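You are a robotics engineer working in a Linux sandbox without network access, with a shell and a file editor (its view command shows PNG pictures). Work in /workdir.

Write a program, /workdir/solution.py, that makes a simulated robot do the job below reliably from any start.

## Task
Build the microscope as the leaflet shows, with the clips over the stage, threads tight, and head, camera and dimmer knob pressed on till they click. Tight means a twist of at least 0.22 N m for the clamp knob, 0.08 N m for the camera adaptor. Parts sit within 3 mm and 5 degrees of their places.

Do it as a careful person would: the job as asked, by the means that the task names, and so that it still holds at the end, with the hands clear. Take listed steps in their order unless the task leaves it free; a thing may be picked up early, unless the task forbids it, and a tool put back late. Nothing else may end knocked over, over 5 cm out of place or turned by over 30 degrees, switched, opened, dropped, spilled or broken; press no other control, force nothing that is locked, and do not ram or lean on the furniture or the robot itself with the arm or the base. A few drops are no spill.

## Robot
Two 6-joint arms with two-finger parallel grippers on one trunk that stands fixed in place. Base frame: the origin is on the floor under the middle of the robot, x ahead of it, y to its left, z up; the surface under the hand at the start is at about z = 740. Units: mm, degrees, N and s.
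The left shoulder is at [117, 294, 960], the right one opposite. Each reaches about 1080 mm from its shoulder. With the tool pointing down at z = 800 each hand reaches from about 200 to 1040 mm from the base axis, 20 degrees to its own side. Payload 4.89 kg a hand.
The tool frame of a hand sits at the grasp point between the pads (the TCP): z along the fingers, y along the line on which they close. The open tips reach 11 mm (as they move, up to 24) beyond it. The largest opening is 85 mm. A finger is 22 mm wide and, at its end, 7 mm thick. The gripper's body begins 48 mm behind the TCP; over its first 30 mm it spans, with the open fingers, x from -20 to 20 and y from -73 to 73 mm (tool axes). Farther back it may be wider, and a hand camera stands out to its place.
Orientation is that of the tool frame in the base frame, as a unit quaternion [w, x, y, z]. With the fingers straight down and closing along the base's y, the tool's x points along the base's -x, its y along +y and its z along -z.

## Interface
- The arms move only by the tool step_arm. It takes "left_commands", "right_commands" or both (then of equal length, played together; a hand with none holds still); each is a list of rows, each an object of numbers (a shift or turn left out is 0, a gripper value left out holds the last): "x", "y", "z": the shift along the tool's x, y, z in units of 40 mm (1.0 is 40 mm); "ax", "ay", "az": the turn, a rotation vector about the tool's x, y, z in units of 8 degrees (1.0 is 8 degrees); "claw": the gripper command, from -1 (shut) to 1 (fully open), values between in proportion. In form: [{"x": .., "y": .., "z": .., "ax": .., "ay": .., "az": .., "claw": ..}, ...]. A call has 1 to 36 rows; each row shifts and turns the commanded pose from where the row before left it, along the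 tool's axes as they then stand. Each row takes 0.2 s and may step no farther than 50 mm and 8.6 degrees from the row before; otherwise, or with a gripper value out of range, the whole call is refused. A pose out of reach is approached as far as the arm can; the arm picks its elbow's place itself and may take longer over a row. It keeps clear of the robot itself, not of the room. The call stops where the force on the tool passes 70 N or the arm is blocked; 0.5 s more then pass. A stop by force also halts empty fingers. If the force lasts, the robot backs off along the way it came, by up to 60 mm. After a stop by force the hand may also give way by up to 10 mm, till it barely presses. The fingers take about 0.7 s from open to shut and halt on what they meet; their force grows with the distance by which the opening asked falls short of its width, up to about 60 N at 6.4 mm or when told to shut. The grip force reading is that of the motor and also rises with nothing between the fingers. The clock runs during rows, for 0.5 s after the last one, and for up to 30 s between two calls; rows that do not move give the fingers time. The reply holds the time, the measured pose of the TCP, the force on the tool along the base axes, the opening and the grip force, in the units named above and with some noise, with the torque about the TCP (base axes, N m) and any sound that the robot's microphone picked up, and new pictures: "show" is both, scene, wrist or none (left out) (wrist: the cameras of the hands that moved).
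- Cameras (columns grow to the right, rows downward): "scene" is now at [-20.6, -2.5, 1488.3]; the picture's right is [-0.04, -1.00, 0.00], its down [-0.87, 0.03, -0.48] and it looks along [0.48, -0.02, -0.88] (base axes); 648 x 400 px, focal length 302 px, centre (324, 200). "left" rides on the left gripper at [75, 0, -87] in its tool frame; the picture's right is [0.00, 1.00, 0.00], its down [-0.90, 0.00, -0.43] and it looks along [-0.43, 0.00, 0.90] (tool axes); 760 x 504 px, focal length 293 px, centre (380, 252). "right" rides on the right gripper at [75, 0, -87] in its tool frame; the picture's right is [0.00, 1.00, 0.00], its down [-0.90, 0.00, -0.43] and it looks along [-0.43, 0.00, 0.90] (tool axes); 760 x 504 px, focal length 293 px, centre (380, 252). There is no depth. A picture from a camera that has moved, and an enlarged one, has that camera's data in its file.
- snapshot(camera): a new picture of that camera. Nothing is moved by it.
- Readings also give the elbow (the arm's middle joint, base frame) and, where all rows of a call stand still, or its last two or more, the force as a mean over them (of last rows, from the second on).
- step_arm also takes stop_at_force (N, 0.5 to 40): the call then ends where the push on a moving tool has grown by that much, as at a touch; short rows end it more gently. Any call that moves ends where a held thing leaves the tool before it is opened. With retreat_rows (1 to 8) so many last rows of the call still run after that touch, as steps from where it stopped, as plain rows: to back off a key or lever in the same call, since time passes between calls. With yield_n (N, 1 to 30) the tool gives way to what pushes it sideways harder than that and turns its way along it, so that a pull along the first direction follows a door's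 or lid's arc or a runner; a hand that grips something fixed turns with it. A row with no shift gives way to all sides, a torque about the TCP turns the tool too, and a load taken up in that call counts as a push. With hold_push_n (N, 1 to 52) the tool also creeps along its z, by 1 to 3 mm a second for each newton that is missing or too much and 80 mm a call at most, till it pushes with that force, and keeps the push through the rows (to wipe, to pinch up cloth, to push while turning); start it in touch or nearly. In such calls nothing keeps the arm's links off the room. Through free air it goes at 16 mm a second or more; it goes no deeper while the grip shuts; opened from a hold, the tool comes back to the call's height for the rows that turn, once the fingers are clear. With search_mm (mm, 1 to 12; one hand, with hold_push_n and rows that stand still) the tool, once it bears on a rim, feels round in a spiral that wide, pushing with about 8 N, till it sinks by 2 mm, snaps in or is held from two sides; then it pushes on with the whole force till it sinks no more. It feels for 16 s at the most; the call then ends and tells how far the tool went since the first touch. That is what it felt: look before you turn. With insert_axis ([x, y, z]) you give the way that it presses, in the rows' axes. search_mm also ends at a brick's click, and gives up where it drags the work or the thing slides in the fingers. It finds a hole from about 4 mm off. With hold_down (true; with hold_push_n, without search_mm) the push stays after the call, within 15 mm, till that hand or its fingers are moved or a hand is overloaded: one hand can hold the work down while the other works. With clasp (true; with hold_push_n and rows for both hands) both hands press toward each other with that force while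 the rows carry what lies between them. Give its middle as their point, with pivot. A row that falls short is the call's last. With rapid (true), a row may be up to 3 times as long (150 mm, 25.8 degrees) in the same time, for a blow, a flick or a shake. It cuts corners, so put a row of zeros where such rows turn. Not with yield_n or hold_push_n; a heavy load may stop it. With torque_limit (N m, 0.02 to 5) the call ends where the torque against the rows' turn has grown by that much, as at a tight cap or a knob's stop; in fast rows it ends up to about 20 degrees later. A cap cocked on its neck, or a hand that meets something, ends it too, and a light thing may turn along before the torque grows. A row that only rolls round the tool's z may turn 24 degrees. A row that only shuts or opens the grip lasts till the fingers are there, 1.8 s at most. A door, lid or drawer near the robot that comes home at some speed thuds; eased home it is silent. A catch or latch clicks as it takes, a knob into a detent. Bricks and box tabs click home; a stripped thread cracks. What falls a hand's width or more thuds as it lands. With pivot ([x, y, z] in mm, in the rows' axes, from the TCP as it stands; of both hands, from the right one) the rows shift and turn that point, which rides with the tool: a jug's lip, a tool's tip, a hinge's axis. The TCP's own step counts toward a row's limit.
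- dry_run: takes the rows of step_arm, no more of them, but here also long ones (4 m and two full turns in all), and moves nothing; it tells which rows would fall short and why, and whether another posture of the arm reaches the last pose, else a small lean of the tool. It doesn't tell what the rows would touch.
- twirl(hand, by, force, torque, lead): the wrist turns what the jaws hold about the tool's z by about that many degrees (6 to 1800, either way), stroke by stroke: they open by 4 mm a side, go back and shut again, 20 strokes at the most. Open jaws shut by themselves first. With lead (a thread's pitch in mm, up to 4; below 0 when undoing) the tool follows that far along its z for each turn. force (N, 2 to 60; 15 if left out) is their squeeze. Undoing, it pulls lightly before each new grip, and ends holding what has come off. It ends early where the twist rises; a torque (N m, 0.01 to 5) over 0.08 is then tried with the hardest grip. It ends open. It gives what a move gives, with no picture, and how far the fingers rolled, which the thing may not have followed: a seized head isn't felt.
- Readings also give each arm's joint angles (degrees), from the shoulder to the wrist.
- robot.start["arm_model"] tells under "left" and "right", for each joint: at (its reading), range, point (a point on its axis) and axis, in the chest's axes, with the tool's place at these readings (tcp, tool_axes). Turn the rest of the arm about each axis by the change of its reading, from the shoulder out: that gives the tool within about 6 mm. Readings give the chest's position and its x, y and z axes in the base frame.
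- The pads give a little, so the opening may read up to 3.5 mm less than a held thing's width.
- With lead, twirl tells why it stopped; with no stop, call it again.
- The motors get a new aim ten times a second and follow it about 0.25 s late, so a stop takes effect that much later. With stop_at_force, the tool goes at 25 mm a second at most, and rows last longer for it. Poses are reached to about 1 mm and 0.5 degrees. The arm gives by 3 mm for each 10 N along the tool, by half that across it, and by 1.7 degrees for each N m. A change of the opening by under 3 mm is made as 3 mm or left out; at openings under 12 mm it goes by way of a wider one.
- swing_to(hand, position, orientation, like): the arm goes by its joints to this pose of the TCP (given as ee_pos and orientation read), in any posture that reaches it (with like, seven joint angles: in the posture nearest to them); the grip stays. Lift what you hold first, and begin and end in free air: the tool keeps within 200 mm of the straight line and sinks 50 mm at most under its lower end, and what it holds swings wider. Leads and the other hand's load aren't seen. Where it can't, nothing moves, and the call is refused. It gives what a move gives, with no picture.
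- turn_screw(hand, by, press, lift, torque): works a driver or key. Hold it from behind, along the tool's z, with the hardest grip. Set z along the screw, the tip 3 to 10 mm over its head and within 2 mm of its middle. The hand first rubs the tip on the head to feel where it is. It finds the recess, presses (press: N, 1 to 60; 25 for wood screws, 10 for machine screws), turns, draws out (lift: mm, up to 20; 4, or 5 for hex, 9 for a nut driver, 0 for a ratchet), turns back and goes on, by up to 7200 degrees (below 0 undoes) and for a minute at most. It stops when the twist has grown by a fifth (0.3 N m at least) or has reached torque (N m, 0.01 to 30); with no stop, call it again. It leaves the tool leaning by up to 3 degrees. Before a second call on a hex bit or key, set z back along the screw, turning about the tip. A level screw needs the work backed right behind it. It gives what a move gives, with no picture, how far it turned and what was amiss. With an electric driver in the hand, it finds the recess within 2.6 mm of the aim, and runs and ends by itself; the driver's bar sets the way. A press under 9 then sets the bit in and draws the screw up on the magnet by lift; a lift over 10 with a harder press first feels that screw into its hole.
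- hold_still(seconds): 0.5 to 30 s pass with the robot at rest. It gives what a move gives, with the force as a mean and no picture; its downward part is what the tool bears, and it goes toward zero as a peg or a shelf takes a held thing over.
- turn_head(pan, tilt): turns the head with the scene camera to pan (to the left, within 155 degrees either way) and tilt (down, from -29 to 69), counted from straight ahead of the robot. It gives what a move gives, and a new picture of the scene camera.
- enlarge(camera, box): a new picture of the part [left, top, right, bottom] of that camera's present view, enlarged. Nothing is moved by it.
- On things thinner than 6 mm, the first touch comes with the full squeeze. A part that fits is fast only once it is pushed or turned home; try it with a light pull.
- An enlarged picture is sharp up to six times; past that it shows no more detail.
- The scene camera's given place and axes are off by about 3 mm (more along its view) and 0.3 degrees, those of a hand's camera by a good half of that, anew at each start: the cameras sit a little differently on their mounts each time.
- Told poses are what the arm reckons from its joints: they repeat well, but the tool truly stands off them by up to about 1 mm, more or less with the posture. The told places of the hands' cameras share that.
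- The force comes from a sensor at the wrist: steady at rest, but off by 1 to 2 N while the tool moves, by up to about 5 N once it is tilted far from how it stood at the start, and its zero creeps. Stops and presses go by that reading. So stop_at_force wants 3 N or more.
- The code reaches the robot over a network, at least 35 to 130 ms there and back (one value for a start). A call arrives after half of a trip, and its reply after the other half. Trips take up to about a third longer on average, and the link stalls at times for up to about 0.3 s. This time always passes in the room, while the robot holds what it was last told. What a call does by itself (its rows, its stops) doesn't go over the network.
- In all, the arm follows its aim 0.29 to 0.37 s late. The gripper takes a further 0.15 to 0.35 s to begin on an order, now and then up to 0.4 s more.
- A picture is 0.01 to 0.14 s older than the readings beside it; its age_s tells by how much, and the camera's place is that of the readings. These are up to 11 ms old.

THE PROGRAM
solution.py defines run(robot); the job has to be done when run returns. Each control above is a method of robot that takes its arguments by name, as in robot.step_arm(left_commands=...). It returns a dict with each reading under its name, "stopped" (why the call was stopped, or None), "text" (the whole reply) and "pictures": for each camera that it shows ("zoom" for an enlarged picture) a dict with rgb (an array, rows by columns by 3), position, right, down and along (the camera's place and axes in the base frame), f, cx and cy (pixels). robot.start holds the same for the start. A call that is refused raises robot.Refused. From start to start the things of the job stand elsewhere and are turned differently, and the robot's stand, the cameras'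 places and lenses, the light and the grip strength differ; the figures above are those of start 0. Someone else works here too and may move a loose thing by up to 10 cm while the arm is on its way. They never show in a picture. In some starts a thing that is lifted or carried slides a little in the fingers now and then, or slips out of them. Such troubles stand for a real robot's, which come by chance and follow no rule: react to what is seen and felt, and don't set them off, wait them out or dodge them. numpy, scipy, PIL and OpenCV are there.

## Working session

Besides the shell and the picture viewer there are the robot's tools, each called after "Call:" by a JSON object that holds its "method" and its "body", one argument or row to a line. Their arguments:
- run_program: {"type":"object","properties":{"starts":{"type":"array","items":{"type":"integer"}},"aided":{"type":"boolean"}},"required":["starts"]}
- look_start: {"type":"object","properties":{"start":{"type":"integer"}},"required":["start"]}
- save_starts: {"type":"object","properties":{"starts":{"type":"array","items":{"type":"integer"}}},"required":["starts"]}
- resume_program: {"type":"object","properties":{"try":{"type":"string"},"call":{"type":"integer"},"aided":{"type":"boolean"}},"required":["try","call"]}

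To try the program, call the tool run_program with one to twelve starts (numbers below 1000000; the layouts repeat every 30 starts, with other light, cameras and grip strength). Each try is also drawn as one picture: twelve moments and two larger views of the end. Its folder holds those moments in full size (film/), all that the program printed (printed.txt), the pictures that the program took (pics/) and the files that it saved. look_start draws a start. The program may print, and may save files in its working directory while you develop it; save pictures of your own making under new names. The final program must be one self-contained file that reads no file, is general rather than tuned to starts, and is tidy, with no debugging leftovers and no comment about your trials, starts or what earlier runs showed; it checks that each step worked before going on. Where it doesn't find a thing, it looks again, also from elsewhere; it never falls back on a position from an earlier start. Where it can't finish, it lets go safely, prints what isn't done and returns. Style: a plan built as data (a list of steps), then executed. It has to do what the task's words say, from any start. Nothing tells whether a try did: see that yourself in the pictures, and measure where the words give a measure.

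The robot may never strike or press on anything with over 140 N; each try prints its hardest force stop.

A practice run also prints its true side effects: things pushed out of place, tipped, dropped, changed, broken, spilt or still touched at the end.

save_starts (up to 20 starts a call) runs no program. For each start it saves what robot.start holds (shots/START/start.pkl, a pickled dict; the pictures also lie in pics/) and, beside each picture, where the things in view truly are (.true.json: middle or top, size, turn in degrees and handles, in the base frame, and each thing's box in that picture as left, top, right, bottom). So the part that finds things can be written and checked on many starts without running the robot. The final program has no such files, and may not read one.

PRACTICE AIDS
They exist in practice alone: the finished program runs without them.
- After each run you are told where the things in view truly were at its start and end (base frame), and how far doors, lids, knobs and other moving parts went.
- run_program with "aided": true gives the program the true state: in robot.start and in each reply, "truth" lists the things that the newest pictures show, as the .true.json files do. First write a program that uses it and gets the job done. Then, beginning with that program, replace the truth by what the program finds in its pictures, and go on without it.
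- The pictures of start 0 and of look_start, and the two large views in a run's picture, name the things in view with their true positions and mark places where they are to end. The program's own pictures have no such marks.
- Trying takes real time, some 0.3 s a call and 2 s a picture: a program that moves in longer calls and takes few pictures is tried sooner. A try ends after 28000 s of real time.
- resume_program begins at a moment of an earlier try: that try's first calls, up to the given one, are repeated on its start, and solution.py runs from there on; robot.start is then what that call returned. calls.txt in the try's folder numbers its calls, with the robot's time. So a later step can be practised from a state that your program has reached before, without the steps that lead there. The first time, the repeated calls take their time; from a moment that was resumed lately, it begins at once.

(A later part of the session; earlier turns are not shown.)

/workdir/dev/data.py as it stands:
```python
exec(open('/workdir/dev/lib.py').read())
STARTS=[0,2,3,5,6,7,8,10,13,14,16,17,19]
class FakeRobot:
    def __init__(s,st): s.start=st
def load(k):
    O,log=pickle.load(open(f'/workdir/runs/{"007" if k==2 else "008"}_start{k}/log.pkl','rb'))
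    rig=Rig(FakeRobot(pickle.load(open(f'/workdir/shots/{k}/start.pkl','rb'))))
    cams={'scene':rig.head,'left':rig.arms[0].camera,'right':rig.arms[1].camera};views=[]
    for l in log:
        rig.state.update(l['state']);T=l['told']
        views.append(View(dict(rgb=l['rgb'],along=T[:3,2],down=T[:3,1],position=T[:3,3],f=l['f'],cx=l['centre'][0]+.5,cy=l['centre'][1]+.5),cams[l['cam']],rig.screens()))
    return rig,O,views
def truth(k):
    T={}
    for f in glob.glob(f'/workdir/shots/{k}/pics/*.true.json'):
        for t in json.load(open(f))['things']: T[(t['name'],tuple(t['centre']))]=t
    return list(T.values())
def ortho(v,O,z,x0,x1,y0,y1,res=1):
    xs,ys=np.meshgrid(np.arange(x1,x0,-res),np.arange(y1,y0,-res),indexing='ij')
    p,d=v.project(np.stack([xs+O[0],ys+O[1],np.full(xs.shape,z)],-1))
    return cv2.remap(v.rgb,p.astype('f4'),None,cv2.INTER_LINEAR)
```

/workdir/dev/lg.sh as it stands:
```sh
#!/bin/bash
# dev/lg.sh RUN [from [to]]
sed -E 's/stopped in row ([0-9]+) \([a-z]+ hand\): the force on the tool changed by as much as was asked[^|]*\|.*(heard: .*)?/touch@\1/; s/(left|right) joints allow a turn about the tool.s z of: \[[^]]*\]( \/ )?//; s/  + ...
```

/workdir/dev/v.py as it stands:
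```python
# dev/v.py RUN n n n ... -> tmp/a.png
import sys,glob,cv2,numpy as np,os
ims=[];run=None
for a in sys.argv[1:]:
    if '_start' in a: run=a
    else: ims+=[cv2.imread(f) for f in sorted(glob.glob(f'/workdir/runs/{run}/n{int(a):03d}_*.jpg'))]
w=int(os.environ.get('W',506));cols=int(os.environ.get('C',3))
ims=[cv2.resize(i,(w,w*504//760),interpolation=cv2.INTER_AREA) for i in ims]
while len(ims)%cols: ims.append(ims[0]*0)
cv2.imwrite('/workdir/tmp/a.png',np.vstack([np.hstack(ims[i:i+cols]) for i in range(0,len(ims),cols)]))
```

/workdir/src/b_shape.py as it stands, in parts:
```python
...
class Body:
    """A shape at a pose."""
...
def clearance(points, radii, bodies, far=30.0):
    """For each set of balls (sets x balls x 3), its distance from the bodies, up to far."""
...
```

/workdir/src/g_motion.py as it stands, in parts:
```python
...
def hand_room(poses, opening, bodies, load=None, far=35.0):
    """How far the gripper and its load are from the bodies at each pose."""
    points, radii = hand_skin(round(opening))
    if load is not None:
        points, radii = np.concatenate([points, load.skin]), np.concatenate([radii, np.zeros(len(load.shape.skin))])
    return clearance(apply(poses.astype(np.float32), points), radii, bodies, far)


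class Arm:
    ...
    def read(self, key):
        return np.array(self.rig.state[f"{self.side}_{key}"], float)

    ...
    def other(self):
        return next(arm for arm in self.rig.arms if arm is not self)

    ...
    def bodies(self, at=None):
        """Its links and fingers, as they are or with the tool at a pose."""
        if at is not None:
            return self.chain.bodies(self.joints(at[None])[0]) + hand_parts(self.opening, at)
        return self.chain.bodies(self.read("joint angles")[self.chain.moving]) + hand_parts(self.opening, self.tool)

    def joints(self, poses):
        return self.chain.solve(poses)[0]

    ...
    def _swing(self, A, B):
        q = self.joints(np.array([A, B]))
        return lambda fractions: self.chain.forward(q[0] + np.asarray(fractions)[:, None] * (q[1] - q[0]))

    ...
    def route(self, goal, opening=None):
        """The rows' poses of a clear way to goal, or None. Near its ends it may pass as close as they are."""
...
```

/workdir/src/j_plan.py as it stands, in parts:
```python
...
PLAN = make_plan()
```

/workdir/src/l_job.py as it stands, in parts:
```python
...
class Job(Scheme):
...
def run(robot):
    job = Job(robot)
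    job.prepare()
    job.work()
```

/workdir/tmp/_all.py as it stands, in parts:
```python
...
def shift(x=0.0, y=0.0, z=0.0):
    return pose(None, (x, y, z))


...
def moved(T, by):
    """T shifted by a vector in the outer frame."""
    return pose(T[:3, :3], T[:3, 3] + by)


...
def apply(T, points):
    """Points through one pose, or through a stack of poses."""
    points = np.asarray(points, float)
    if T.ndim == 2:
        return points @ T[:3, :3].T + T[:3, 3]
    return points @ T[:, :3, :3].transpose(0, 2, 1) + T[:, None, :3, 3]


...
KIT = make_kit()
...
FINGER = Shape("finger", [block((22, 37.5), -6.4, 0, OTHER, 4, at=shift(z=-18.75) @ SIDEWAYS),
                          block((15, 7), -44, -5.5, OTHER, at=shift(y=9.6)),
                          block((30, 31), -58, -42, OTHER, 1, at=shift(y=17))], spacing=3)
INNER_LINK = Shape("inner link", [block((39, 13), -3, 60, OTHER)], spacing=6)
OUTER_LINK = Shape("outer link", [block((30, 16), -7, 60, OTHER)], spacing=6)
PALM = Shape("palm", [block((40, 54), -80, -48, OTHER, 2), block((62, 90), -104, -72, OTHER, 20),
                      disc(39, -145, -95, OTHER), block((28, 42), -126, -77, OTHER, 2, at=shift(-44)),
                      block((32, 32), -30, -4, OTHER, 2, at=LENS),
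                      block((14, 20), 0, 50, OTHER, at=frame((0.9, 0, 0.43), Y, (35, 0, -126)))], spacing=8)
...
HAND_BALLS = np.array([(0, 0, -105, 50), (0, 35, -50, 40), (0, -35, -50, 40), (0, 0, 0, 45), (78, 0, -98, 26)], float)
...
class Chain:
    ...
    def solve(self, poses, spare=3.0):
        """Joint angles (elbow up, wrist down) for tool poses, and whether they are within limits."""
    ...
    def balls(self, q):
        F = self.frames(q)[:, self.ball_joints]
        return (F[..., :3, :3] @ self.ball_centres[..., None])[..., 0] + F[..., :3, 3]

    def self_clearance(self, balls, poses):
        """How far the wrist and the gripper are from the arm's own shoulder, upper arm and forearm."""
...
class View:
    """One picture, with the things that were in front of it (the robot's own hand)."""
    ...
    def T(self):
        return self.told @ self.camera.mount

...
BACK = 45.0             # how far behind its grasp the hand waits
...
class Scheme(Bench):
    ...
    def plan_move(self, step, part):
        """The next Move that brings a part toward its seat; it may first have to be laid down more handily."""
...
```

```bash
cd /workdir && cat dev/lib.py dev/why.py dev/plantest.py && cat src/d_arm.py
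```

```text
import glob,pickle,json,time,sys,os
_src=''.join(open(f).read() for f in sorted(glob.glob('/workdir/src/*.py')))
open('/workdir/tmp/_all.py','w').write(_src)
exec(compile(_src,'/workdir/tmp/_all.py','exec'))
np.set_printoptions(precision=2,suppress=True,linewidth=170)
def overlay(view,bodies,screens=(),color=(255,0,255),most=900,gamma=.75,im=None):
    if im is None: im=(255*(view.rgb/255.)**gamma).astype('u1')
    tones=view.toned()
    for b in bodies:
        t=Trace(b,view,tones,[s for s in screens if s is not b],1,most)
        if t.count:
            for p in view.project(apply(b.T,t.local))[0]:
                cv2.circle(im,(int(p[0]*16),int(p[1]*16)),14,color,-1,cv2.LINE_AA,4)
    return im
def sheet(ims,out,cols=4,sc=1.0):
    h=max(i.shape[0] for i in ims);w=max(i.shape[1] for i in ims)
    ims=[np.pad(i,((0,h-i.shape[0]),(0,w-i.shape[1]),(0,0))) for i in ims]
    while len(ims)%cols: ims.append(ims[0]*0)
    im=np.vstack([np.hstack(ims[i:i+cols]) for i in range(0,len(ims),cols)])
    if sc!=1: im=cv2.resize(im,None,fx=sc,fy=sc,interpolation=cv2.INTER_AREA)
    cv2.imwrite(out,im[:,:,::-1])
def why(b,p,goals,rise=25,steep=62):
    P=Planner(b,p,[p.T],goals,rise,steep)
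    for hold in HOLDS[p.shape.name]:
      for slant in range(-165,181,15):
        ways,c=P._ways(hold,slant)
        if not len(ways) or not len(bites(hold,slant)[1]): continue
        g,own=P._grasps(hold,slant,ways)
        if not len(g): print(slant,len(ways),'no bite');continue
        pts=apply(np.linalg.inv(g),p.shape.skin).astype('f4');sr=clearance(pts,0.,hand_parts(hold.width+8),4.)
        ps=p.T@g;stops=[ps,ps@shift(z=-18),ps@shift(z=-BACK),shift(z=15)@ps,shift(z=30)@ps]
        h=P._hand_costs(stops,hold.opened(NARROW))
        rooms=[np.min([a.elbow_room(q,P.things+P.floor,alone=True) for q in (ps,stops[-1],ps@shift(z=-60))],0) for a in b.arms]
        ok=np.isfinite(h)&(sr>.7)
        print(slant,len(ways),len(g),'self',(sr>.7).sum(),'hand',ok.sum(),'arm',[r[ok].round().tolist()[:8] for r in rooms])
exec(open('/workdir/dev/joint.py').read())
def setup(k):
    b=Job(FakeRobot(pickle.load(open(f'/workdir/shots/{k}/start.pkl','rb'))));m,bb=pickle.load(open('/workdir/tmp/prep.pkl','rb'))[k]
    b._furnish(bb[0][1]@shift(100,0,-10));b.built['base']=Body(KIT['base'],bb[0][1])
    for n,T in pickle.load(open('tmp/found.pkl','rb'))[k]:
        (b.loose if KIT[n].tips else b.furniture).append(righted(Body(KIT[n],T)))
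    for p in b.loose: p.T[2,3]-=Ground(b.tops()).float_of(p.shape,p.T[None])[0]*(p.shape.name not in('head',))
    return b
def say(p,m):
    return f"{m.arm.side} cost {m.cost:.1f} open {m.opening-m.hold.width:.0f} slants {slant_of(np.array([p.T@m.grasp,m.goal@m.grasp])).round()} tip z {apply(m.grasp,[0,0,tip_reach(m.hold.width)])[2]:.1f} cam {heading((m.goal@m.grasp)[:3,0]):.0f} to tilt {angle(m.goal[:3,2],Z):.0f} at {m.goal[:3,3].round()}"
if __name__=='__main__':
  for k in map(int,sys.argv[1:]):
    b=setup(k)
    for st in PLAN:
        p=[x for x in b.loose if x.shape is st.shape][0];t=time.time();tilt=angle(p.T[:3,2],Z)
        for hop in range(4):
            try: m=b.plan_move(st,p);final=gap(m.goal,b.seat(st))[0]<1
            except Trouble as e: print(k,st.name,round(tilt),p.middle.round(),'NONE',e,'%.1fs'%(time.time()-t));break
            if tilt>10 or not final or hop or os.environ.get('ALL'): print(k,st.name,round(angle(p.T[:3,2],Z)),p.middle.round(),say(p,m),final,'%.1fs'%(time.time()-t),flush=True)
            p.T=m.goal
            if not final: T=p.shape.rests_near(p.T)[0];p.T=b.stations(p,T,[np.r_[p.middle[:2],b.base.T[2,3]]])[0]
            if final: break
        b.loose.remove(p);p.T=b.seat(st);b.built[st.name]=p

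# ---------------------------------------------------------------------------
# The gripper, in its tool frame
# ---------------------------------------------------------------------------

WIDEST = 85.0
LENS = frame((-0.4304, 0, 0.9026), (-0.9026, 0, -0.4304), (75, 0, -87))
FINGER = Shape("finger", [block((22, 37.5), -6.4, 0, OTHER, 4, at=shift(z=-18.75) @ SIDEWAYS),
                          block((15, 7), -44, -5.5, OTHER, at=shift(y=9.6)),
                          block((30, 31), -58, -42, OTHER, 1, at=shift(y=17))], spacing=3)
INNER_LINK = Shape("inner link", [block((39, 13), -3, 60, OTHER)], spacing=6)
OUTER_LINK = Shape("outer link", [block((30, 16), -7, 60, OTHER)], spacing=6)
PALM = Shape("palm", [block((40, 54), -80, -48, OTHER, 2), block((62, 90), -104, -72, OTHER, 20),
                      disc(39, -145, -95, OTHER), block((28, 42), -126, -77, OTHER, 2, at=shift(-44)),
                      block((32, 32), -30, -4, OTHER, 2, at=LENS),
                      block((14, 20), 0, 50, OTHER, at=frame((0.9, 0, 0.43), Y, (35, 0, -126)))], spacing=8)
STAND = Shape("stand", [block((330, 1100), -223, -163, OTHER)], spacing=50)
HAND_BALLS = np.array([(0, 0, -105, 50), (0, 35, -50, 40), (0, -35, -50, 40), (0, 0, 0, 45), (78, 0, -98, 26)], float)


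def tip_reach(opening):
    """How far beyond the TCP the finger tips are."""
    return math.sqrt(57.5 ** 2 - (opening / 2 - 5.7) ** 2) - 33.0


def hand_parts(opening, tool=np.eye(4)):
    half, tip = opening / 2, tip_reach(opening)
    swing = math.radians(40) - math.asin((half - 5.7) / 57.5)
    knuckle = np.array([0, 30.6 + 37 * math.cos(swing - 0.2), -83.5 + 37 * math.sin(swing - 0.2)])
    root = np.array([0, 13.2, -77.5])
    side = [(FINGER, shift(0, half, tip)),
            (INNER_LINK, frame((0, half + 7.5, tip - 44.5) - root, Y, root)),
            (OUTER_LINK, frame((0, half + 25.5, tip - 51) - knuckle, Y, knuckle))]
    return [Body(shape, tool @ mirror @ T) for shape, T in side for mirror in (np.eye(4), turn(Z, 180))] + [
        Body(PALM, tool)]



@cache
def hand_skin(opening):
    """Points on the gripper, and how far clear of things each is to stay."""
    parts = hand_parts(opening)
    return (np.concatenate([part.skin for part in parts]),
            np.concatenate([np.full(len(part.shape.skin), 0.0 if part.shape is FINGER else 3.0) for part in parts]))


# ---------------------------------------------------------------------------
# An arm's joints and links
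# ---------------------------------------------------------------------------

class Chain:
    """The six joints of an arm, from the robot's own account of them."""
    FOLDED = 146.0      # the elbow's angle beyond which the arm comes too near itself

    def __init__(self, model, chest):
        self.moving = [i for i, axis in enumerate(model["axis"]) if any(axis)]
        self.rest, self.limits = (np.array(model[key], float)[self.moving] for key in ("at", "range"))
        self.limits[2, 1] = self.FOLDED
        self.limits[4] = 20, 160
        self.points = p = apply(chest, np.array(model["point"])[self.moving])
        self.axes = a = unit(np.array(model["axis"])[self.moving] @ chest[:3, :3].T)
        self.tool = chest @ frame(model["tool_axes"][2], model["tool_axes"][1], model["tcp"])
        inward, down = unit(p[1] - p[0]), self.tool[:3, 2]
        elbow = p[2] + ((p[1] - p[2]) @ inward) * inward
        wrist = p[5] - 100 * down
        links = [(0, p[0] - 165 * Z, p[0] + 65 * Z, 62), (0, p[0], p[1] + 70 * inward, 62),
                 (1, p[1], elbow, 56), (1, p[2] - 55 * inward, elbow + 70 * inward, 62),
                 (2, p[2], p[3], 42), (2, p[3] - 62 * inward, p[3] + 70 * inward, 42),
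                 (3, p[4] - 55 * unit(wrist - p[4]), wrist, 42), (4, wrist - 55 * down, p[5], 42)]
        self.links = [(joint, Shape("link", [disc(r, 0, np.linalg.norm(end - start), OTHER, 8)], spacing=25),
                       moved(align(Z, end - start), start)) for joint, start, end, r in links]
        balls = []
        for joint, start, end, r in links:
            inset = 0.5 * r * unit(end - start)
            count = math.ceil(np.linalg.norm(end - start) / r) + 1
            balls += [(joint, *centre, r + 3) for centre in np.linspace(start + inset, end - inset, count)]
        balls = np.array(balls)
        self.ball_joints, self.ball_centres, self.ball_radii = balls[:, 0].astype(int), balls[:, 1:4], balls[:, 4]

    def frames(self, q):
        """For each set of joint angles, how each link has moved from the rest posture."""
        F = np.zeros((len(q), 6, 4, 4))
        turns = Rotation.from_rotvec(((q - self.rest)[..., None] * self.axes).reshape(-1, 3), degrees=True)
        F[..., :3, :3] = turns.as_matrix().reshape(-1, 6, 3, 3)
        F[..., :3, 3] = self.points - (F[..., :3, :3] @ self.points[..., None])[..., 0]
        F[..., 3, 3] = 1
        for k in range(1, 6):
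            F[:, k] = F[:, k - 1] @ F[:, k]
        return F

    def forward(self, q):
        return self.frames(q)[:, 5] @ self.tool

    def _guess(self, poses):
        q = np.tile([self.rest[0], 10.0, 110.0, 120.0, 90.0, 0.0], (len(poses), 1))
        now, wanted = (apply(T, [[0, 0, -240]])[:, 0] - self.points[0] for T in (self.forward(q), poses))
        swing = np.degrees(np.arctan2(wanted[:, 1], wanted[:, 0]) - np.arctan2(now[:, 1], now[:, 0]))
        q[:, 0] += wrap(swing) * self.axes[0, 2]
        R = self.forward(q)[:, :3, :3].transpose(0, 2, 1) @ poses[:, :3, :3]
        roll = np.degrees(np.arctan2(R[:, 1, 0] - R[:, 0, 1], R[:, 0, 0] + R[:, 1, 1]))
        q[:, 5] = roll * np.sign(self.axes[5] @ self.tool[:3, 2])
        return q

    def solve(self, poses, spare=3.0):
        """Joint angles (elbow up, wrist down) for tool poses, and whether they are within limits."""
        q = self._guess(poses)
        for _ in range(14):
            F = self.frames(q)
            T = F[:, 5] @ self.tool
            miss = np.concatenate([poses[:, :3, 3] - T[:, :3, 3], 300 * np.radians(
                rotvec(poses[:, :3, :3] @ T[:, :3, :3].transpose(0, 2, 1)))], 1)
            if np.abs(miss).max() < 0.01:
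                break
            axes = (F[..., :3, :3] @ self.axes[..., None])[..., 0]
            points = (F[..., :3, :3] @ self.points[..., None])[..., 0] + F[..., :3, 3]
            J = np.concatenate([np.cross(axes, T[:, None, :3, 3] - points), 300 * axes], 2)
            step = np.degrees(np.linalg.solve(J @ J.transpose(0, 2, 1) + 20 * np.eye(6), J @ miss[..., None]))[..., 0]
            q = q + step * np.minimum(1, 25 / (np.abs(step).max(1, keepdims=True) + 1e-9))
        q[:, 5] = wrap(q[:, 5])
        within = ((q > self.limits[:, 0] + spare) & (q < self.limits[:, 1] - spare)).all(1)
        return q, within & (np.abs(miss).max(1) < 0.5)

    def balls(self, q):
        F = self.frames(q)[:, self.ball_joints]
        return (F[..., :3, :3] @ self.ball_centres[..., None])[..., 0] + F[..., :3, 3]

    def self_clearance(self, balls, poses):
        """How far the wrist and the gripper are from the arm's own shoulder, upper arm and forearm."""
        hand = apply(poses, HAND_BALLS[:, :3])
        joints = self.ball_joints

        def least(centres, radii, others):
            apart = np.linalg.norm(centres[:, :, None] - balls[:, None, others], axis=3)
            return (apart - radii[:, None] - self.ball_radii[others]).min((1, 2))

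        return np.minimum(least(hand, HAND_BALLS[:, 3], joints <= 2),
                          least(balls[:, joints >= 3], self.ball_radii[joints >= 3], joints <= 1))

    def bodies(self, q):
        F = self.frames(q[None])[0]
        return [Body(shape, F[joint] @ T) for joint, shape, T in self.links]
```

```bash
cd /workdir && cat src/e_view.py
```

```text
# ---------------------------------------------------------------------------
# Pictures, and fitting a shape's edges to them
# ---------------------------------------------------------------------------

RNG = np.random.default_rng(0)


def camera_pose(picture):
    return frame(picture["along"], picture["down"], picture["position"])


class Camera:
    """A camera's told seat on what carries it, and how it is found to sit off that (mount)."""

    def __init__(self, name, picture, to_carrier):
        self.name, self.f = name, picture["f"]
        self.size = np.array(picture["rgb"].shape[1::-1])
        self.seat = to_carrier @ camera_pose(picture)
        self.mount = np.eye(4)
        self.tint = None        # the mat's colour as this camera shows it


class View:
    """One picture, with the things that were in front of it (the robot's own hand)."""

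    def __init__(self, picture, camera, screens=()):
        self.rgb = np.ascontiguousarray(picture["rgb"][..., :3])
        self.camera, self.screens = camera, list(screens)
        self.told = camera_pose(picture)
        self.f = picture["f"]
        self.centre = np.array([picture["cx"], picture["cy"]]) - 0.5
        self.size = np.array(self.rgb.shape[1::-1])

    @property
    def T(self):
        return self.told @ self.camera.mount

    @property
    def eye(self):
        return self.T[:3, 3]

    def project(self, points):
        """Pixels and depths of points."""
        c = apply(inverse(self.T), points)
        depth = np.maximum(c[..., 2], 1.0)
        return c[..., :2] * (self.f / depth[..., None]) + self.centre, depth

    def inside(self, pixels, margin=0.0):
        return ((pixels >= margin) & (pixels <= self.size - 1 - margin)).all(-1)

    def toned(self):
        """The picture with its dark tones stretched, so that their edges count too."""
        curve = np.log(np.arange(256, dtype=np.float32) + 25)
        return cv2.GaussianBlur(curve[self.rgb], (0, 0), 0.8)


class Trace:
    """The edges that a picture shows near those expected of a body."""
    KEPT = 6

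    def __init__(self, body, view, tones, screens, reach, most, wanted=True):
        shape, eye = body.shape, view.eye
        wanted = wanted & view.inside(view.project(apply(body.T, shape.edges))[0], 3)
        chosen = shape.outline(apply(inverse(body.T), eye), most, RNG, wanted)
        points = apply(body.T, shape.edges[chosen])
        pixels, depth = view.project(points)
        keep = np.ones(len(chosen), bool)
        lifted = points + 0.4 * unit(eye - points) + 0.2 * unit(shape.before + shape.after)[chosen] @ body.T[:3, :3].T
        for screen in [*view.screens, *screens]:
            keep[keep] = ~screen.hides(lifted[keep], eye)
        self.view, self.local = view, shape.edges[chosen[keep]]
        self.count = len(self.local)
        if not self.count:
            return
        pixels, self.scale = pixels[keep], depth[keep] / view.f
        ahead = view.project(apply(body.T, self.local + 0.05 * unit(shape.ways[chosen[keep]])))[0]
        along = unit(ahead - pixels)
        self.across = along[:, ::-1] * (1, -1)
        self.start = (pixels * self.across).sum(1)
        self._find(tones, pixels, along, int(np.clip(reach / self.scale.mean(), 3, 60)))

    def _find(self, tones, pixels, along, reach):
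        steps = np.arange(-reach - 2, reach + 3)
        line = pixels[:, None] + steps[:, None] * self.across[:, None]
        width = np.clip(0.35 / self.scale.mean(), 1.0, 2.5)
        rows = [cv2.remap(tones, (line + k * width * along[:, None]).astype(np.float32), None,
                          cv2.INTER_LINEAR, borderMode=cv2.BORDER_REPLICATE) for k in (-1, 0, 1)]
        mean = sum(rows) / 3
        slope = np.linalg.norm(mean[:, 2:] - mean[:, :-2], axis=2) / 2
        aslant = np.linalg.norm(rows[2] - rows[0], axis=2)[:, 2:-2] / (2 * width)
        left, middle, right = slope[:, :-2], slope[:, 1:-1], slope[:, 2:]
        noise = 0.008 + 1.5 * np.percentile(slope, 30)
        strength = np.maximum(middle - 1.5 * aslant, 0) * ((middle > left) & (middle >= right))
        strength = strength ** 2 / (strength ** 2 + (2 * noise) ** 2) * (0.7 + 0.3 * np.tanh(8 * strength))
        offset = steps[2:-2] + 0.5 * (left - right) / np.minimum(left + right - 2 * middle, -1e-6)
        best = np.argsort(-strength, axis=1)[:, :self.KEPT]
        self.strength = np.take_along_axis(strength, best, 1)
        self.offset = np.take_along_axis(np.clip(offset, -reach - 1, reach + 1), best, 1)

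    def match(self, T, blur):
        """For each sample: the way to its edge (mm), the belief in it, its place and its normal."""
        points = apply(T, self.local)
        pixels = self.view.project(points)[0]
        gone = (pixels * self.across).sum(1) - self.start
        misses = (self.offset - gone[:, None]) * self.scale[:, None]
        blur = np.maximum(blur, 0.9 * self.scale)[:, None]
        belief = self.strength * np.exp(-0.5 * (misses / blur) ** 2)
        total = belief.sum(1)
        R = self.view.T[:3, :3]
        slant = ((pixels - self.view.centre) * self.across).sum(1) / self.view.f
        normal = np.column_stack([self.across, -slant]) @ R.T
        return (belief * misses).sum(1) / (total + 1e-9), np.minimum(total, 1.0), points, normal


def twist(step, about):
    """The small motion (shift, turn in radians) about a point."""
    return moved(turned(np.eye(4), Rotation.from_rotvec(step[3:]).as_matrix(), about), step[:3])


def slack(shifts, turns, axes=None):
    """How firmly a pose is known beforehand: mm and degrees along the given axes."""
    sigma = np.concatenate([np.broadcast_to(shifts, 3), np.radians(np.broadcast_to(turns, 3))])
    R = np.kron(np.eye(2), np.eye(3) if axes is None else axes[:3, :3])
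    return R @ np.diag(sigma ** -2.0) @ R.T


@dataclass
class Fit:
    T: np.ndarray
    support: float          # the share of the expected edges that the pictures show
    count: int


def fit_edges(shape, T, views, screens=(), reach=3.0, prior=None, most=300, around=None):
    """The pose near T at which the shape's edges (those around a point of it) lie on the pictures' edges."""
    prior = slack(20, 30) if prior is None else prior
    expected = T
    pivot = shape.middle if around is None else around
    wanted = around is None or np.linalg.norm(shape.edges - around, axis=1) < 50
    views = [view for view in views if view.inside(view.project(apply(T, shape.skin))[0]).any()]
    tones = [view.toned() for view in views]
    blurs = np.geomspace(reach / 2, 0.1, 21).reshape(3, -1)
    for stage in blurs:
        traces = [Trace(Body(shape, T), view, tone, screens, 2 * stage[0] + 0.3, most, wanted)
                  for view, tone in zip(views, tones)]
        traces = [trace for trace in traces if trace.count > 5]
        if not traces:
            return Fit(T, 0.0, 0)
        for blur in np.repeat(stage, 2):
            about = apply(T, pivot)
            miss, belief, points, normal = (np.concatenate(column) for column in
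                                            zip(*(trace.match(T, blur) for trace in traces)))
            J = np.column_stack([normal, np.cross(points - about, normal)])
            weight = belief / (belief + 0.15) / (12 * (blur ** 2 + 0.04))
            off = np.concatenate([about - apply(expected, pivot),
                                  np.radians(rotvec(T[:3, :3] @ expected[:3, :3].T))])
            step = np.linalg.solve((J.T * weight) @ J + prior, J.T @ (weight * miss) - prior @ off)
            T = twist(step, about) @ T
    belief = np.concatenate([trace.match(T, 0.2)[1] for trace in traces])
    return Fit(T, float(belief.mean()), len(belief))


def fit_mounts(bodies, views, screens, reach=4.0, fixed=()):
    """Fit the bodies' poses and the cameras' mounts together to pictures from many sides."""
    bodies = [*bodies, *fixed]
    cameras = list({view.camera.name: view.camera for view in views}.values())
    tones = [view.toned() for view in views]
    size = 6 * (len(cameras) + len(bodies))
    support = 0.0
    for stage in np.geomspace(reach / 2, 0.12, 24).reshape(4, -1):
        traces = [(k, Trace(body, view, tone, [b for b in [*bodies, *screens] if b is not body],
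                            2 * stage[0] + 0.3, 400))
                  for k, body in enumerate(bodies) for view, tone in zip(views, tones)]
        traces = [(k, trace) for k, trace in traces if trace.count > 10]
        for blur in np.repeat(stage, 2):
            H, g, beliefs = np.eye(size) * 1e-3, np.zeros(size), []
            for c, camera in enumerate(cameras):
                firm = slack(*((3.0, 0.3) if camera.name == "scene" else (1.8, 0.18)))
                off = np.concatenate([camera.mount[:3, 3], np.radians(rotvec(camera.mount))])
                H[6 * c:6 * c + 6, 6 * c:6 * c + 6] += firm
                g[6 * c:6 * c + 6] -= firm @ off
            for k, trace in traces:
                view, body = trace.view, bodies[k]
                miss, belief, points, normal = trace.match(body.T, blur)
                c, b, R = 6 * cameras.index(view.camera), 6 * (len(cameras) + k), view.T[:3, :3]
                J = np.zeros((len(miss), size))
                J[:, c:c + 6] = -np.column_stack([normal @ R, np.cross(points - view.eye, normal) @ R])
                J[:, b:b + 6] = np.column_stack([normal, np.cross(points - body.middle, normal)]) * (body not in fixed)
                weight = belief / (belief + 0.15) / (40 * (blur ** 2 + 0.04))
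                H += (J.T * weight) @ J
                g += J.T @ (weight * miss)
                beliefs.append(belief)
            steps = np.linalg.solve(H, g).reshape(-1, 6)
            for camera, step in zip(cameras, steps):
                camera.mount = camera.mount @ twist(step, np.zeros(3))
            for body, step in zip(bodies, steps[len(cameras):]):
                body.T = twist(step, body.middle) @ body.T
            support = float(np.concatenate(beliefs).mean()) if beliefs else 0.0
    return support
```

```bash
cd /workdir && sed -n 1,30p dev/joint.py | cut -c1-200; cat > dev/st.py <<'E'
exec(open('/workdir/dev/lib.py').read())
class _R:
    def __init__(s,start): s.start=start
def restore(run,name):
    k=int(run.split('start')[1]);S=pickle.load(open(f'/workdir/runs/{run}/{name}.pkl','rb'));P=S
    if 'job' in S: S=S['job']
    job=Job(_R(pickle.load(open(f'/workdir/shots/{k%30}/start.pkl' if not os.path.exists(f'/workdir/runs/{run}/start.pkl') else f'/workdir/runs/{run}/start.pkl','rb'))))
    B=lambda x:Body(KIT[x[0]],x[1].copy())
    job.furniture=[B(x) for x in S['furniture']];job.loose=[B(x) for x in S['loose']];job.built={k:B(x) for k,x in S['built'].items()}
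    cams={c.name:c for c in (job.head,job.arms[0].camera,job.arms[1].camera)}
    for c,(m,t,s) in zip(cams.values(),S['mounts']): c.mount,c.tint,c.seat=m,t,s
    job.todo=[s for s in PLAN if s.name in S['todo']];job.state.update(S['state'])
    for a,aim,l in zip(job.arms,S['aims'],S['loads']): a.aim=aim;a.load=l and B(l)
    job.views=[]
    shapes={s.name:s for s in (FINGER,INNER_LINK,OUTER_LINK,PALM)}
    for v in P.get('views',[]):
        w=View.__new__(View);w.rgb=cv2.imdecode(v['png'],1);w.camera=cams[v['cam']];w.told=v['told'];w.f=v['f'];w.centre=v['centre'];w.size=np.array(w.rgb.shape[1::-1]);w.screens=[Body(shapes[n],T) for n,T in v['screens']]
        job.views.append(w)
    job.noted=[B(x) for x in P.get('bodies',[])];job.words=P.get('words')
    return job
def why_room(arm,T,opening=None):
    job=arm.rig;poses=T[None];q,ok=arm.chain.solve(poses);balls=arm.chain.balls(q);mv=arm.chain.ball_joints>0;other=arm.other.bodies()
    print('q',q[0].round(),ok,'links/things',clearance(balls[:,mv],arm.chain.ball_radii[mv]+10,job.bodies,35),'links/other',clearance(balls[:,mv],arm.chain.ball_radii[mv]+10,other,35),'hand/other',clearance(apply(poses,HAND_BALLS[:,:3]),HAND_BALLS[:,3]+10,other,35),'self',arm.chain.self_clearance(balls,poses)-15,'hand',hand_room(poses,arm.opening if opening is None else opening,[*job.bodies,*job.stand],arm.load))
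E
cat > dev/t.py <<'E'
exec(open('/workdir/dev/st.py').read())
j=restore('011_start0','s01')
for a in j.arms:
    print(a.side,a.aim[:3,3],a.read('joint angles'));why_room(a,a.aim);why_room(a,a.parking);print(a.route(a.parking) is not None)
j=restore('011_start19','n013')
for a in j.arms:
    print(a.side,a.aim[:3,3],a.read('joint angles'));why_room(a,a.aim);why_room(a,a.parking);print(a.route(a.parking) is not None)
E
OMP_NUM_THREADS=1 python dev/t.py
```

```text
exec(open('/workdir/dev/data.py').read())
def joint(make,P,sets,blurs=(2,1.5,1,.7,.5,.4,.3,.25),sig=2,mounts=True,free=(1e-3,1e-3,1e4,1e8,1e8,1e-3),most=500):
    """sets: [T,views,cams,screens]"""
    P=dict(P);P0=dict(P);keys=list(P);K=len(keys)
    for blur in blurs:
        S=make(**P);D=[cKDTree(make(**{**P,k:P[k]+.1}).edges) for k in keys]
        HH=np.eye(K)/sig**2;gg=np.array([-(P[k]-P0[k])/sig**2 for k in keys]);per=[];sup=[]
        for st in sets:
            T,views,cams,scr=st;n=K+6+18;H=np.zeros((n,n));g=np.zeros(n);mid=apply(T,S.middle)
            H[K:K+6,K:K+6]+=np.diag(free)
            for c,cam in enumerate(cams):
                firm=slack(*((3,.3) if cam.name=='scene' else (1.8,.18)))*(1 if mounts else 1e6);i=K+6+6*c
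                H[i:i+6,i:i+6]+=firm
                if mounts: g[i:i+6]-=firm@np.concatenate([cam.mount[:3,3],np.radians(rotvec(cam.mount))])
            for v in views:
                t=Trace(Body(S,T),v,v.toned(),scr,2*blur+1,most)
                if t.count<10: continue
                miss,bel,pts,nor=t.match(T,blur);sup.append(t.match(T,.2)[1].mean());J=np.zeros((len(miss),n));R=v.T[:3,:3];i=K+6+6*cams.index(v.camera)
                J[:,K:K+6]=np.column_stack([nor,np.cross(pts-mid,nor)]);J[:,i:i+6]=-np.column_stack([nor@R,np.cross(pts-v.eye,nor)@R])
                for j,tree in enumerate(D):
                    d=(tree.data[tree.query(t.local)[1]]-t.local)/.1;d[np.linalg.norm(d,axis=1)>2.5]=0;J[:,j]=((d@T[:3,:3].T)*nor).sum(1)
                w=bel/(bel+.15)/(40*(blur**2+.04));H+=(J.T*w)@J;g+=J.T@(w*miss)
            A=np.linalg.inv(H[K:,K:]);B=H[:K,K:];HH+=H[:K,:K]-B@A@B.T;gg+=g[:K]-B@A@g[K:];per.append((A,B,g[K:],mid))
        d=np.linalg.solve(HH,gg)
        for st,(A,B,g,mid) in zip(sets,per):
            x=(A@(g-B.T@d)).reshape(-1,6);st[0]=twist(x[0],mid)@st[0]
            for cam,s in zip(st[2],x[1:]): cam.mount=cam.mount@twist(s,np.zeros(3))
        for k,v in zip(keys,d): P[k]+=float(v)
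        print(blur,round(float(np.mean(sup)),2),' '.join(f'{k}={v:.2f}' for k,v in P.items()))
    return make(**P),P
left [ 463.71 -128.59 1104.09] [42.1 31.2  0.  53.6 74.8 89.6  2.3]
q [42. 31. 53. 75. 90.  2.] [ True] links/things [35] links/other [35] hand/other [16] self [77.12] hand [35.]
q [-24. -34. 112.  78.  90. -24.] [ True] links/things [35] links/other [35] hand/other [35] self [67.9] hand [35.]
True
right [339.45 -25.33 871.06] [ 38.8  10.3   0.  122.4 133.   90.3 129.4]
q [ 39.  10. 122. 133.  90. 129.] [ True] links/things [35] links/other [7] hand/other [35] self [76.67] hand [35.]
q [-24. -34. 112.  78.  90. -24.] [ True] links/things [35] links/other [35] hand/other [35] self [67.84] hand [35.]
False
left [364.35 362.47 827.03] [-18.3   0.4   0.  138.9 119.7  86.   10.7]
q [-18.   0. 139. 120.  86.  11.] [ True] links/things [35] links/other [35] hand/other [35] self [80.65] hand [26.68]
q [-24. -34. 112.  78.  90. -24.] [ True] links/things [35] links/other [35] hand/other [35] self [67.91] hand [35.]
True
right [ 340. -400. 1150.] [-24.4 -33.9   0.  112.3  78.5  90.  -24.4]
q [-24. -34. 112.  78.  90. -24.] [ True] links/things [35] links/other [35] hand/other [35] self [67.91] hand [35.]
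q [-24. -34. 112.  78.  90. -24.] [ True] links/things [35] links/other [35] hand/other [35] self [67.9] hand [35.]
True
```

```bash
cd /workdir && cat > dev/t.py <<'E'
exec(open('/workdir/dev/st.py').read())
j=restore('011_start19','n013')
p=min(j.loose,key=lambda p:np.linalg.norm(p.middle-j.noted[0].middle))
m=j.plan_move(PLAN[3],p)
L,R=j.arms
L.aim=L.parking;q=np.zeros(7);q[L.chain.moving]=L.joints(L.parking[None])[0];j.state['left_joint angles']=q;j.state['left_ee_pos']=L.parking[:3,3];j.state['left_orientation']=np.roll(Rotation.from_matrix(L.parking[:3,:3]).as_quat(),1)
G=p.T@m.grasp@shift(z=-BACK)
for h in (0,30,60,100,150,200): why_room(R,moved(G,h*Z))
leg=R._swing(moved(R.aim,-250*Z),moved(G,25*Z))
for T in leg(np.linspace(.5,1,8)): why_room(R,T)
print(R.route(G,m.opening) is not None)
E
OMP_NUM_THREADS=1 python dev/t.py;  W=200 dev/lg.sh 011_start3 | tail -n +22 | head -50
```

```text
q [ 63.  50.  66. 115.  90. 140.] [ True] links/things [35] links/other [14] hand/other [35] self [76.38] hand [35.]
q [ 63.  48.  65. 112.  90. 140.] [ True] links/things [35] links/other [3] hand/other [35] self [76.38] hand [35.]
q [ 63.  46.  63. 109.  90. 140.] [ True] links/things [35] links/other [-9] hand/other [28] self [76.38] hand [35.]
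q [ 63.  44.  60. 104.  90. 140.] [ True] links/things [35] links/other [-17] hand/other [25] self [76.38] hand [35.]
q [ 63.  43.  55.  98.  90. 140.] [ True] links/things [35] links/other [-17] hand/other [21] self [76.38] hand [35.]
q [ 63.  42.  49.  91.  90. 140.] [ True] links/things [35] links/other [-17] hand/other [0] self [76.38] hand [35.]
q [ 20.  11. 106. 116.  90.  58.] [ True] links/things [35] links/other [35] hand/other [35] self [76.57] hand [35.]
q [ 26.  16. 100. 116.  90.  69.] [ True] links/things [35] links/other [35] hand/other [35] self [76.56] hand [35.]
q [ 32.  21.  94. 115.  90.  81.] [ True] links/things [35] links/other [35] hand/other [35] self [76.53] hand [16.11]
q [ 38.  27.  88. 115.  90.  93.] [ True] links/things [35] links/other [35] hand/other [35] self [76.5] hand [35.]
q [ 45.  32.  82. 114.  90. 104.] [ True] links/things [35] links/other [35] hand/other [35] self [76.47] hand [35.]
q [ 51.  37.  77. 114.  90. 116.] [ True] links/things [35] links/other [35] hand/other [35] self [76.44] hand [35.]
q [ 57.  43.  71. 113.  90. 128.] [ True] links/things [35] links/other [20] hand/other [35] self [76.41] hand [35.]
q [ 63.  48.  65. 112.  90. 140.] [ True] links/things [35] links/other [6] hand/other [35] self [76.38] hand [35.]
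False
 81s grip 56.00 56 27.8 [-0.5 -0.3 4.1]
 88s anchor left 0.43 41 [-0.32 -0.79 0.65]
 88s anchor right 0.85 17 [0.66 0.77 0.09]
 88s load [0.63, 0.32, 0.36, 0.53] 0.11 [ 0.46 -1.01 0.43] [-0.16 -0.04 -0.03] ERR [-0.2 0.7 -1.6] tilt 0 1 [7]
 92s touch -0.52 3
 94s down -0.83 [-3.4 2.5 11. ]
 97s anchor left 0.70 44 [-0.4 -0.12 0.63]
 97s anchor right 0.00 0 [0.51 0.72 0.09]
 97s check 0.52 [ 0.03 -0.45 -0.44] [ 0.5 -0.37 -0.11] ERR [ 0.6 0.6 -0.1] tilt 1 0 [8]
== 2 left stage clip call 54 t 97 real 113
 105s inspect True [497.4 191.8 755.3] 91.40 ERR [-0.3 0.3 0.3] tilt 91 90 [9]
 105s move left w 14.40 open 28.40 cost 18.78 slants [46. 45.] tip [-0.1 1.5 26.3] cam -82 to [570. -24. 757.] 0
 115s hover 0.31 [-0.3 0.48 0.53] 0.75 ERR [-0.6 0.8 1. ] tilt 91 90 [10]
 120s grip 14.00 14.40 28.4 [ 0.3 -1.6 1.1]
 131s anchor left 0.56 89 [-0.24 -0.55 -1.08]
 131s anchor right 0.41 142 [ 0.35 0.86 -0.89]
 131s load [0.42, 0.42, 0.4, 0.42] 0.21 [-0.9 -0.44 -0.92] [ 0.5 1.09 -0.91] ERR [ 0.4 -0.2 -0.2] tilt 1 1 [11]
 136s touch 0.51 14
 137s down 0.41 [-2.3 -0.1 12.8]
 155s inspect False [586.9 -23.3 775.8] 0.60 ERR [ 0. 0.9 -0.2] tilt 1 0 [12]
 166s inspect False [586.9 -23.3 775.8] 0.60 ERR [ 0. 0.9 -0.2] tilt 1 0 [13]
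 stock 18 of 18 t 278 [('camera adaptor', 754, -259, 763, 92), ('eye cup', 363, -354, 754, 29), ('eyepiece', 462, -435, 751, 92), ('stage clip', 380, 264, 747, 85), ('stage clip', 666, 213, 751, 88)] 
 302s inspect False [666.4 213.9 751.5] 88.10 ERR [ 80.8 229.9 -23.2] tilt 88 0 [14]
 312s inspect False [666.4 213.9 751.5] 88.10 ERR [ 80.8 229.9 -23.2] tilt 88 0 [15]
 stock 18 of 18 t 369 [('camera adaptor', 753, -259, 763, 92), ('eye cup', 363, -353, 754, 27), ('eyepiece', 461, -435, 751, 93), ('stage clip', 380, 265, 747, 86), ('stage clip', 648, 213, 750, 89)] 
 398s inspect False [648.5 213.8 750.1] 89.00 ERR [ 59.7 247.4 -24.6] tilt 89 0 [16]
 406s inspect False [648.5 213.8 750.1] 89.00 ERR [ 59.7 247.4 -24.6] tilt 89 0 [17]
 428s inspect False [668.5 214.4 757. ] 73.30 ERR [ 83.1 231.6 -16.7] tilt 73 0 [18]
 436s inspect False [668.5 214.4 757. ] 73.30 ERR [ 83.1 231.6 -16.7] tilt 73 0 [19]
 stock 18 of 18 t 521 [('camera adaptor', 753, -259, 763, 93), ('eye cup', 363, -354, 753, 28), ('eyepiece', 462, -436, 750, 90), ('stage clip', 379, 264, 747, 89), ('stage clip', 649, 213, 751, 96)] 
 532s inspect False [649.3 213.8 751.3] 95.80 ERR [ 60.6 247.2 -24.3] tilt 96 0 [20]
 540s inspect False [649.3 213.8 751.3] 95.80 ERR [ 60.6 247.2 -24.3] tilt 96 0 [21]
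 564s inspect False [673.3 209.2 756.9] 89.00 ERR [ 95.4 235.5 -17.9] tilt 89 0 [22]
 570s inspect False [673.3 209.2 756.9] 89.00 ERR [ 95.4 235.5 -17.9] tilt 89 0 [23]
 stock 18 of 18 t 626 [('camera adaptor', 754, -259, 763, 92), ('eye cup', 363, -353, 754, 28), ('eyepiece', 462, -435, 750, 90), ('stage clip', 380, 265, 744, 90), ('stage clip', 649, 213, 751, 91)] 
 626s TROUBLE no stage clip is to be seen
 648s inspect False [649.1 213.5 751.7] 90.70 ERR [ 60.5 247.3 -24.8] tilt 91 0 [24]
 661s inspect False [649.1 213.5 751.7] 90.70 ERR [ 60.5 247.3 -24.8] tilt 91 0 [25]
 684s inspect False [668.4 212.9 751.6] 84.20 ERR [ 83.1 229.3 -23.3] tilt 84 0 [26]
 693s inspect False [668.4 212.9 751.6] 84.20 ERR [ 83.1 229.3 -23.3] tilt 84 0 [27]
 stock 18 of 18 t 752 [('camera adaptor', 753, -259, 763, 91), ('eye cup', 363, -353, 754, 25), ('eyepiece', 461, -435, 751, 93), ('stage clip', 380, 264, 747, 86), ('stage clip', 648, 214, 750, 91)] 
 773s inspect False [648.3 214.5 750.7] 90.70 ERR [ 59.5 248.2 -25.2] tilt 91 0 [28]
 782s inspect False [648.3 214.5 750.7] 90.70 ERR [ 59.5 248.2 -25.2] tilt 91 0 [29]
 807s inspect False [660.6 203.6 756.1] 100.50 ERR [ 81.1 226.4 -19.4] tilt 101 0 [30]
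 814s inspect False [660.6 203.6 756.1] 100.50 ERR [ 81.1 226.4 -19.4] tilt 101 0 [31]
 stock 18 of 18 t 871 [('camera adaptor', 754, -259, 763, 92), ('eye cup', 363, -354, 753, 27), ('eyepiece', 462, -435, 751, 93), ('stage clip', 380, 264, 747, 86), ('stage clip', 656, 221, 751, 85)] 
 904s inspect False [656.6 221.1 751.3] 85.00 ERR [ 63.2 249.2 -22.8] tilt 85 0 [32]
 914s inspect False [656.6 221.1 751.3] 85.00 ERR [ 63.2 249.2 -22.8] tilt 85 0 [33]
 939s inspect False [674.9 211.3 758.9] 96.50 ERR [ 96.7 237.7 -19.2] tilt 96 0 [34]
 946s inspect False [674.9 211.3 758.9] 96.50 ERR [ 96.7 237.7 -19.2] tilt 96 0 [35]
```

```bash
cd /workdir && W=200 dev/lg.sh 011_start13 | tail -n +26 | head -20
```

```text
 140s anchor left 0.52 54 [0.87 0.08 0.16]
 140s anchor right 0.57 15 [-0.12 -0.16 -0.03]
 140s load [0.56, 0.53, 0.28, 0.29] 0.31 [-0.98 0.24 -0.06] [-0.22 0.53 -0.64] ERR [-1. -1.1 -1.1] tilt 1 0 [10]
 144s touch 0.82 3
 146s down 0.62 [-1. 0.2 -0.2]
 149s anchor left 0.59 53 [1.05 0.83 0.68]
 149s anchor right 0.80 27 [-0.15 0.07 -0. ]
 149s check 0.48 [ 0.07 -0.48 -0.53] [ 0.52 -0.72 0.37] ERR [-0.4 -1.6 -0.6] tilt 1 0 [11]
== 2 left stage clip call 73 t 149 real 176
 164s inspect True [465.6 261. 755.6] 90.00 ERR [ 2.1 -3.1 0.8] tilt 90 90 [12]
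 164s move left w 1.20 open 15.20 cost 12.35 slants [ 9. 11.] tip [37. -0.7 23.7] cam -39 to [369. 168. 756.] 90
 173s hover 0.44 [-0.44 -0.01 -0.14] 0.50 ERR [ 2. -3.2 0.7] tilt 90 90 [13]
 178s grip 1.10 1.20 42.2 [-0.6 0.3 1.1]
 186s load [0.03, 0.0, 0.0, 0.0] 0.00 [0.54 0. 0.67] [ 0.02 0.58 -0.02] ERR [-6. 2.7 -0.3] tilt 90 90 [14]
 186s TROUBLE the stage clip doesn't show between the fingers
 _log(f'== {i} {step.name} call {_N[0]} t {self.state["t"]:.0f} real {time.time()-_T0:.0f}');return _do(self,step)
 if self.attempt(step):
<run_path>.Trouble: the stage clip doesn't show between the fingers

end real 206
```

```bash
cd /workdir && W=420 C=4 python dev/v.py 011_start3 14 12 011_start13 13 14 011_start19 11
```

```text
(no output)
```

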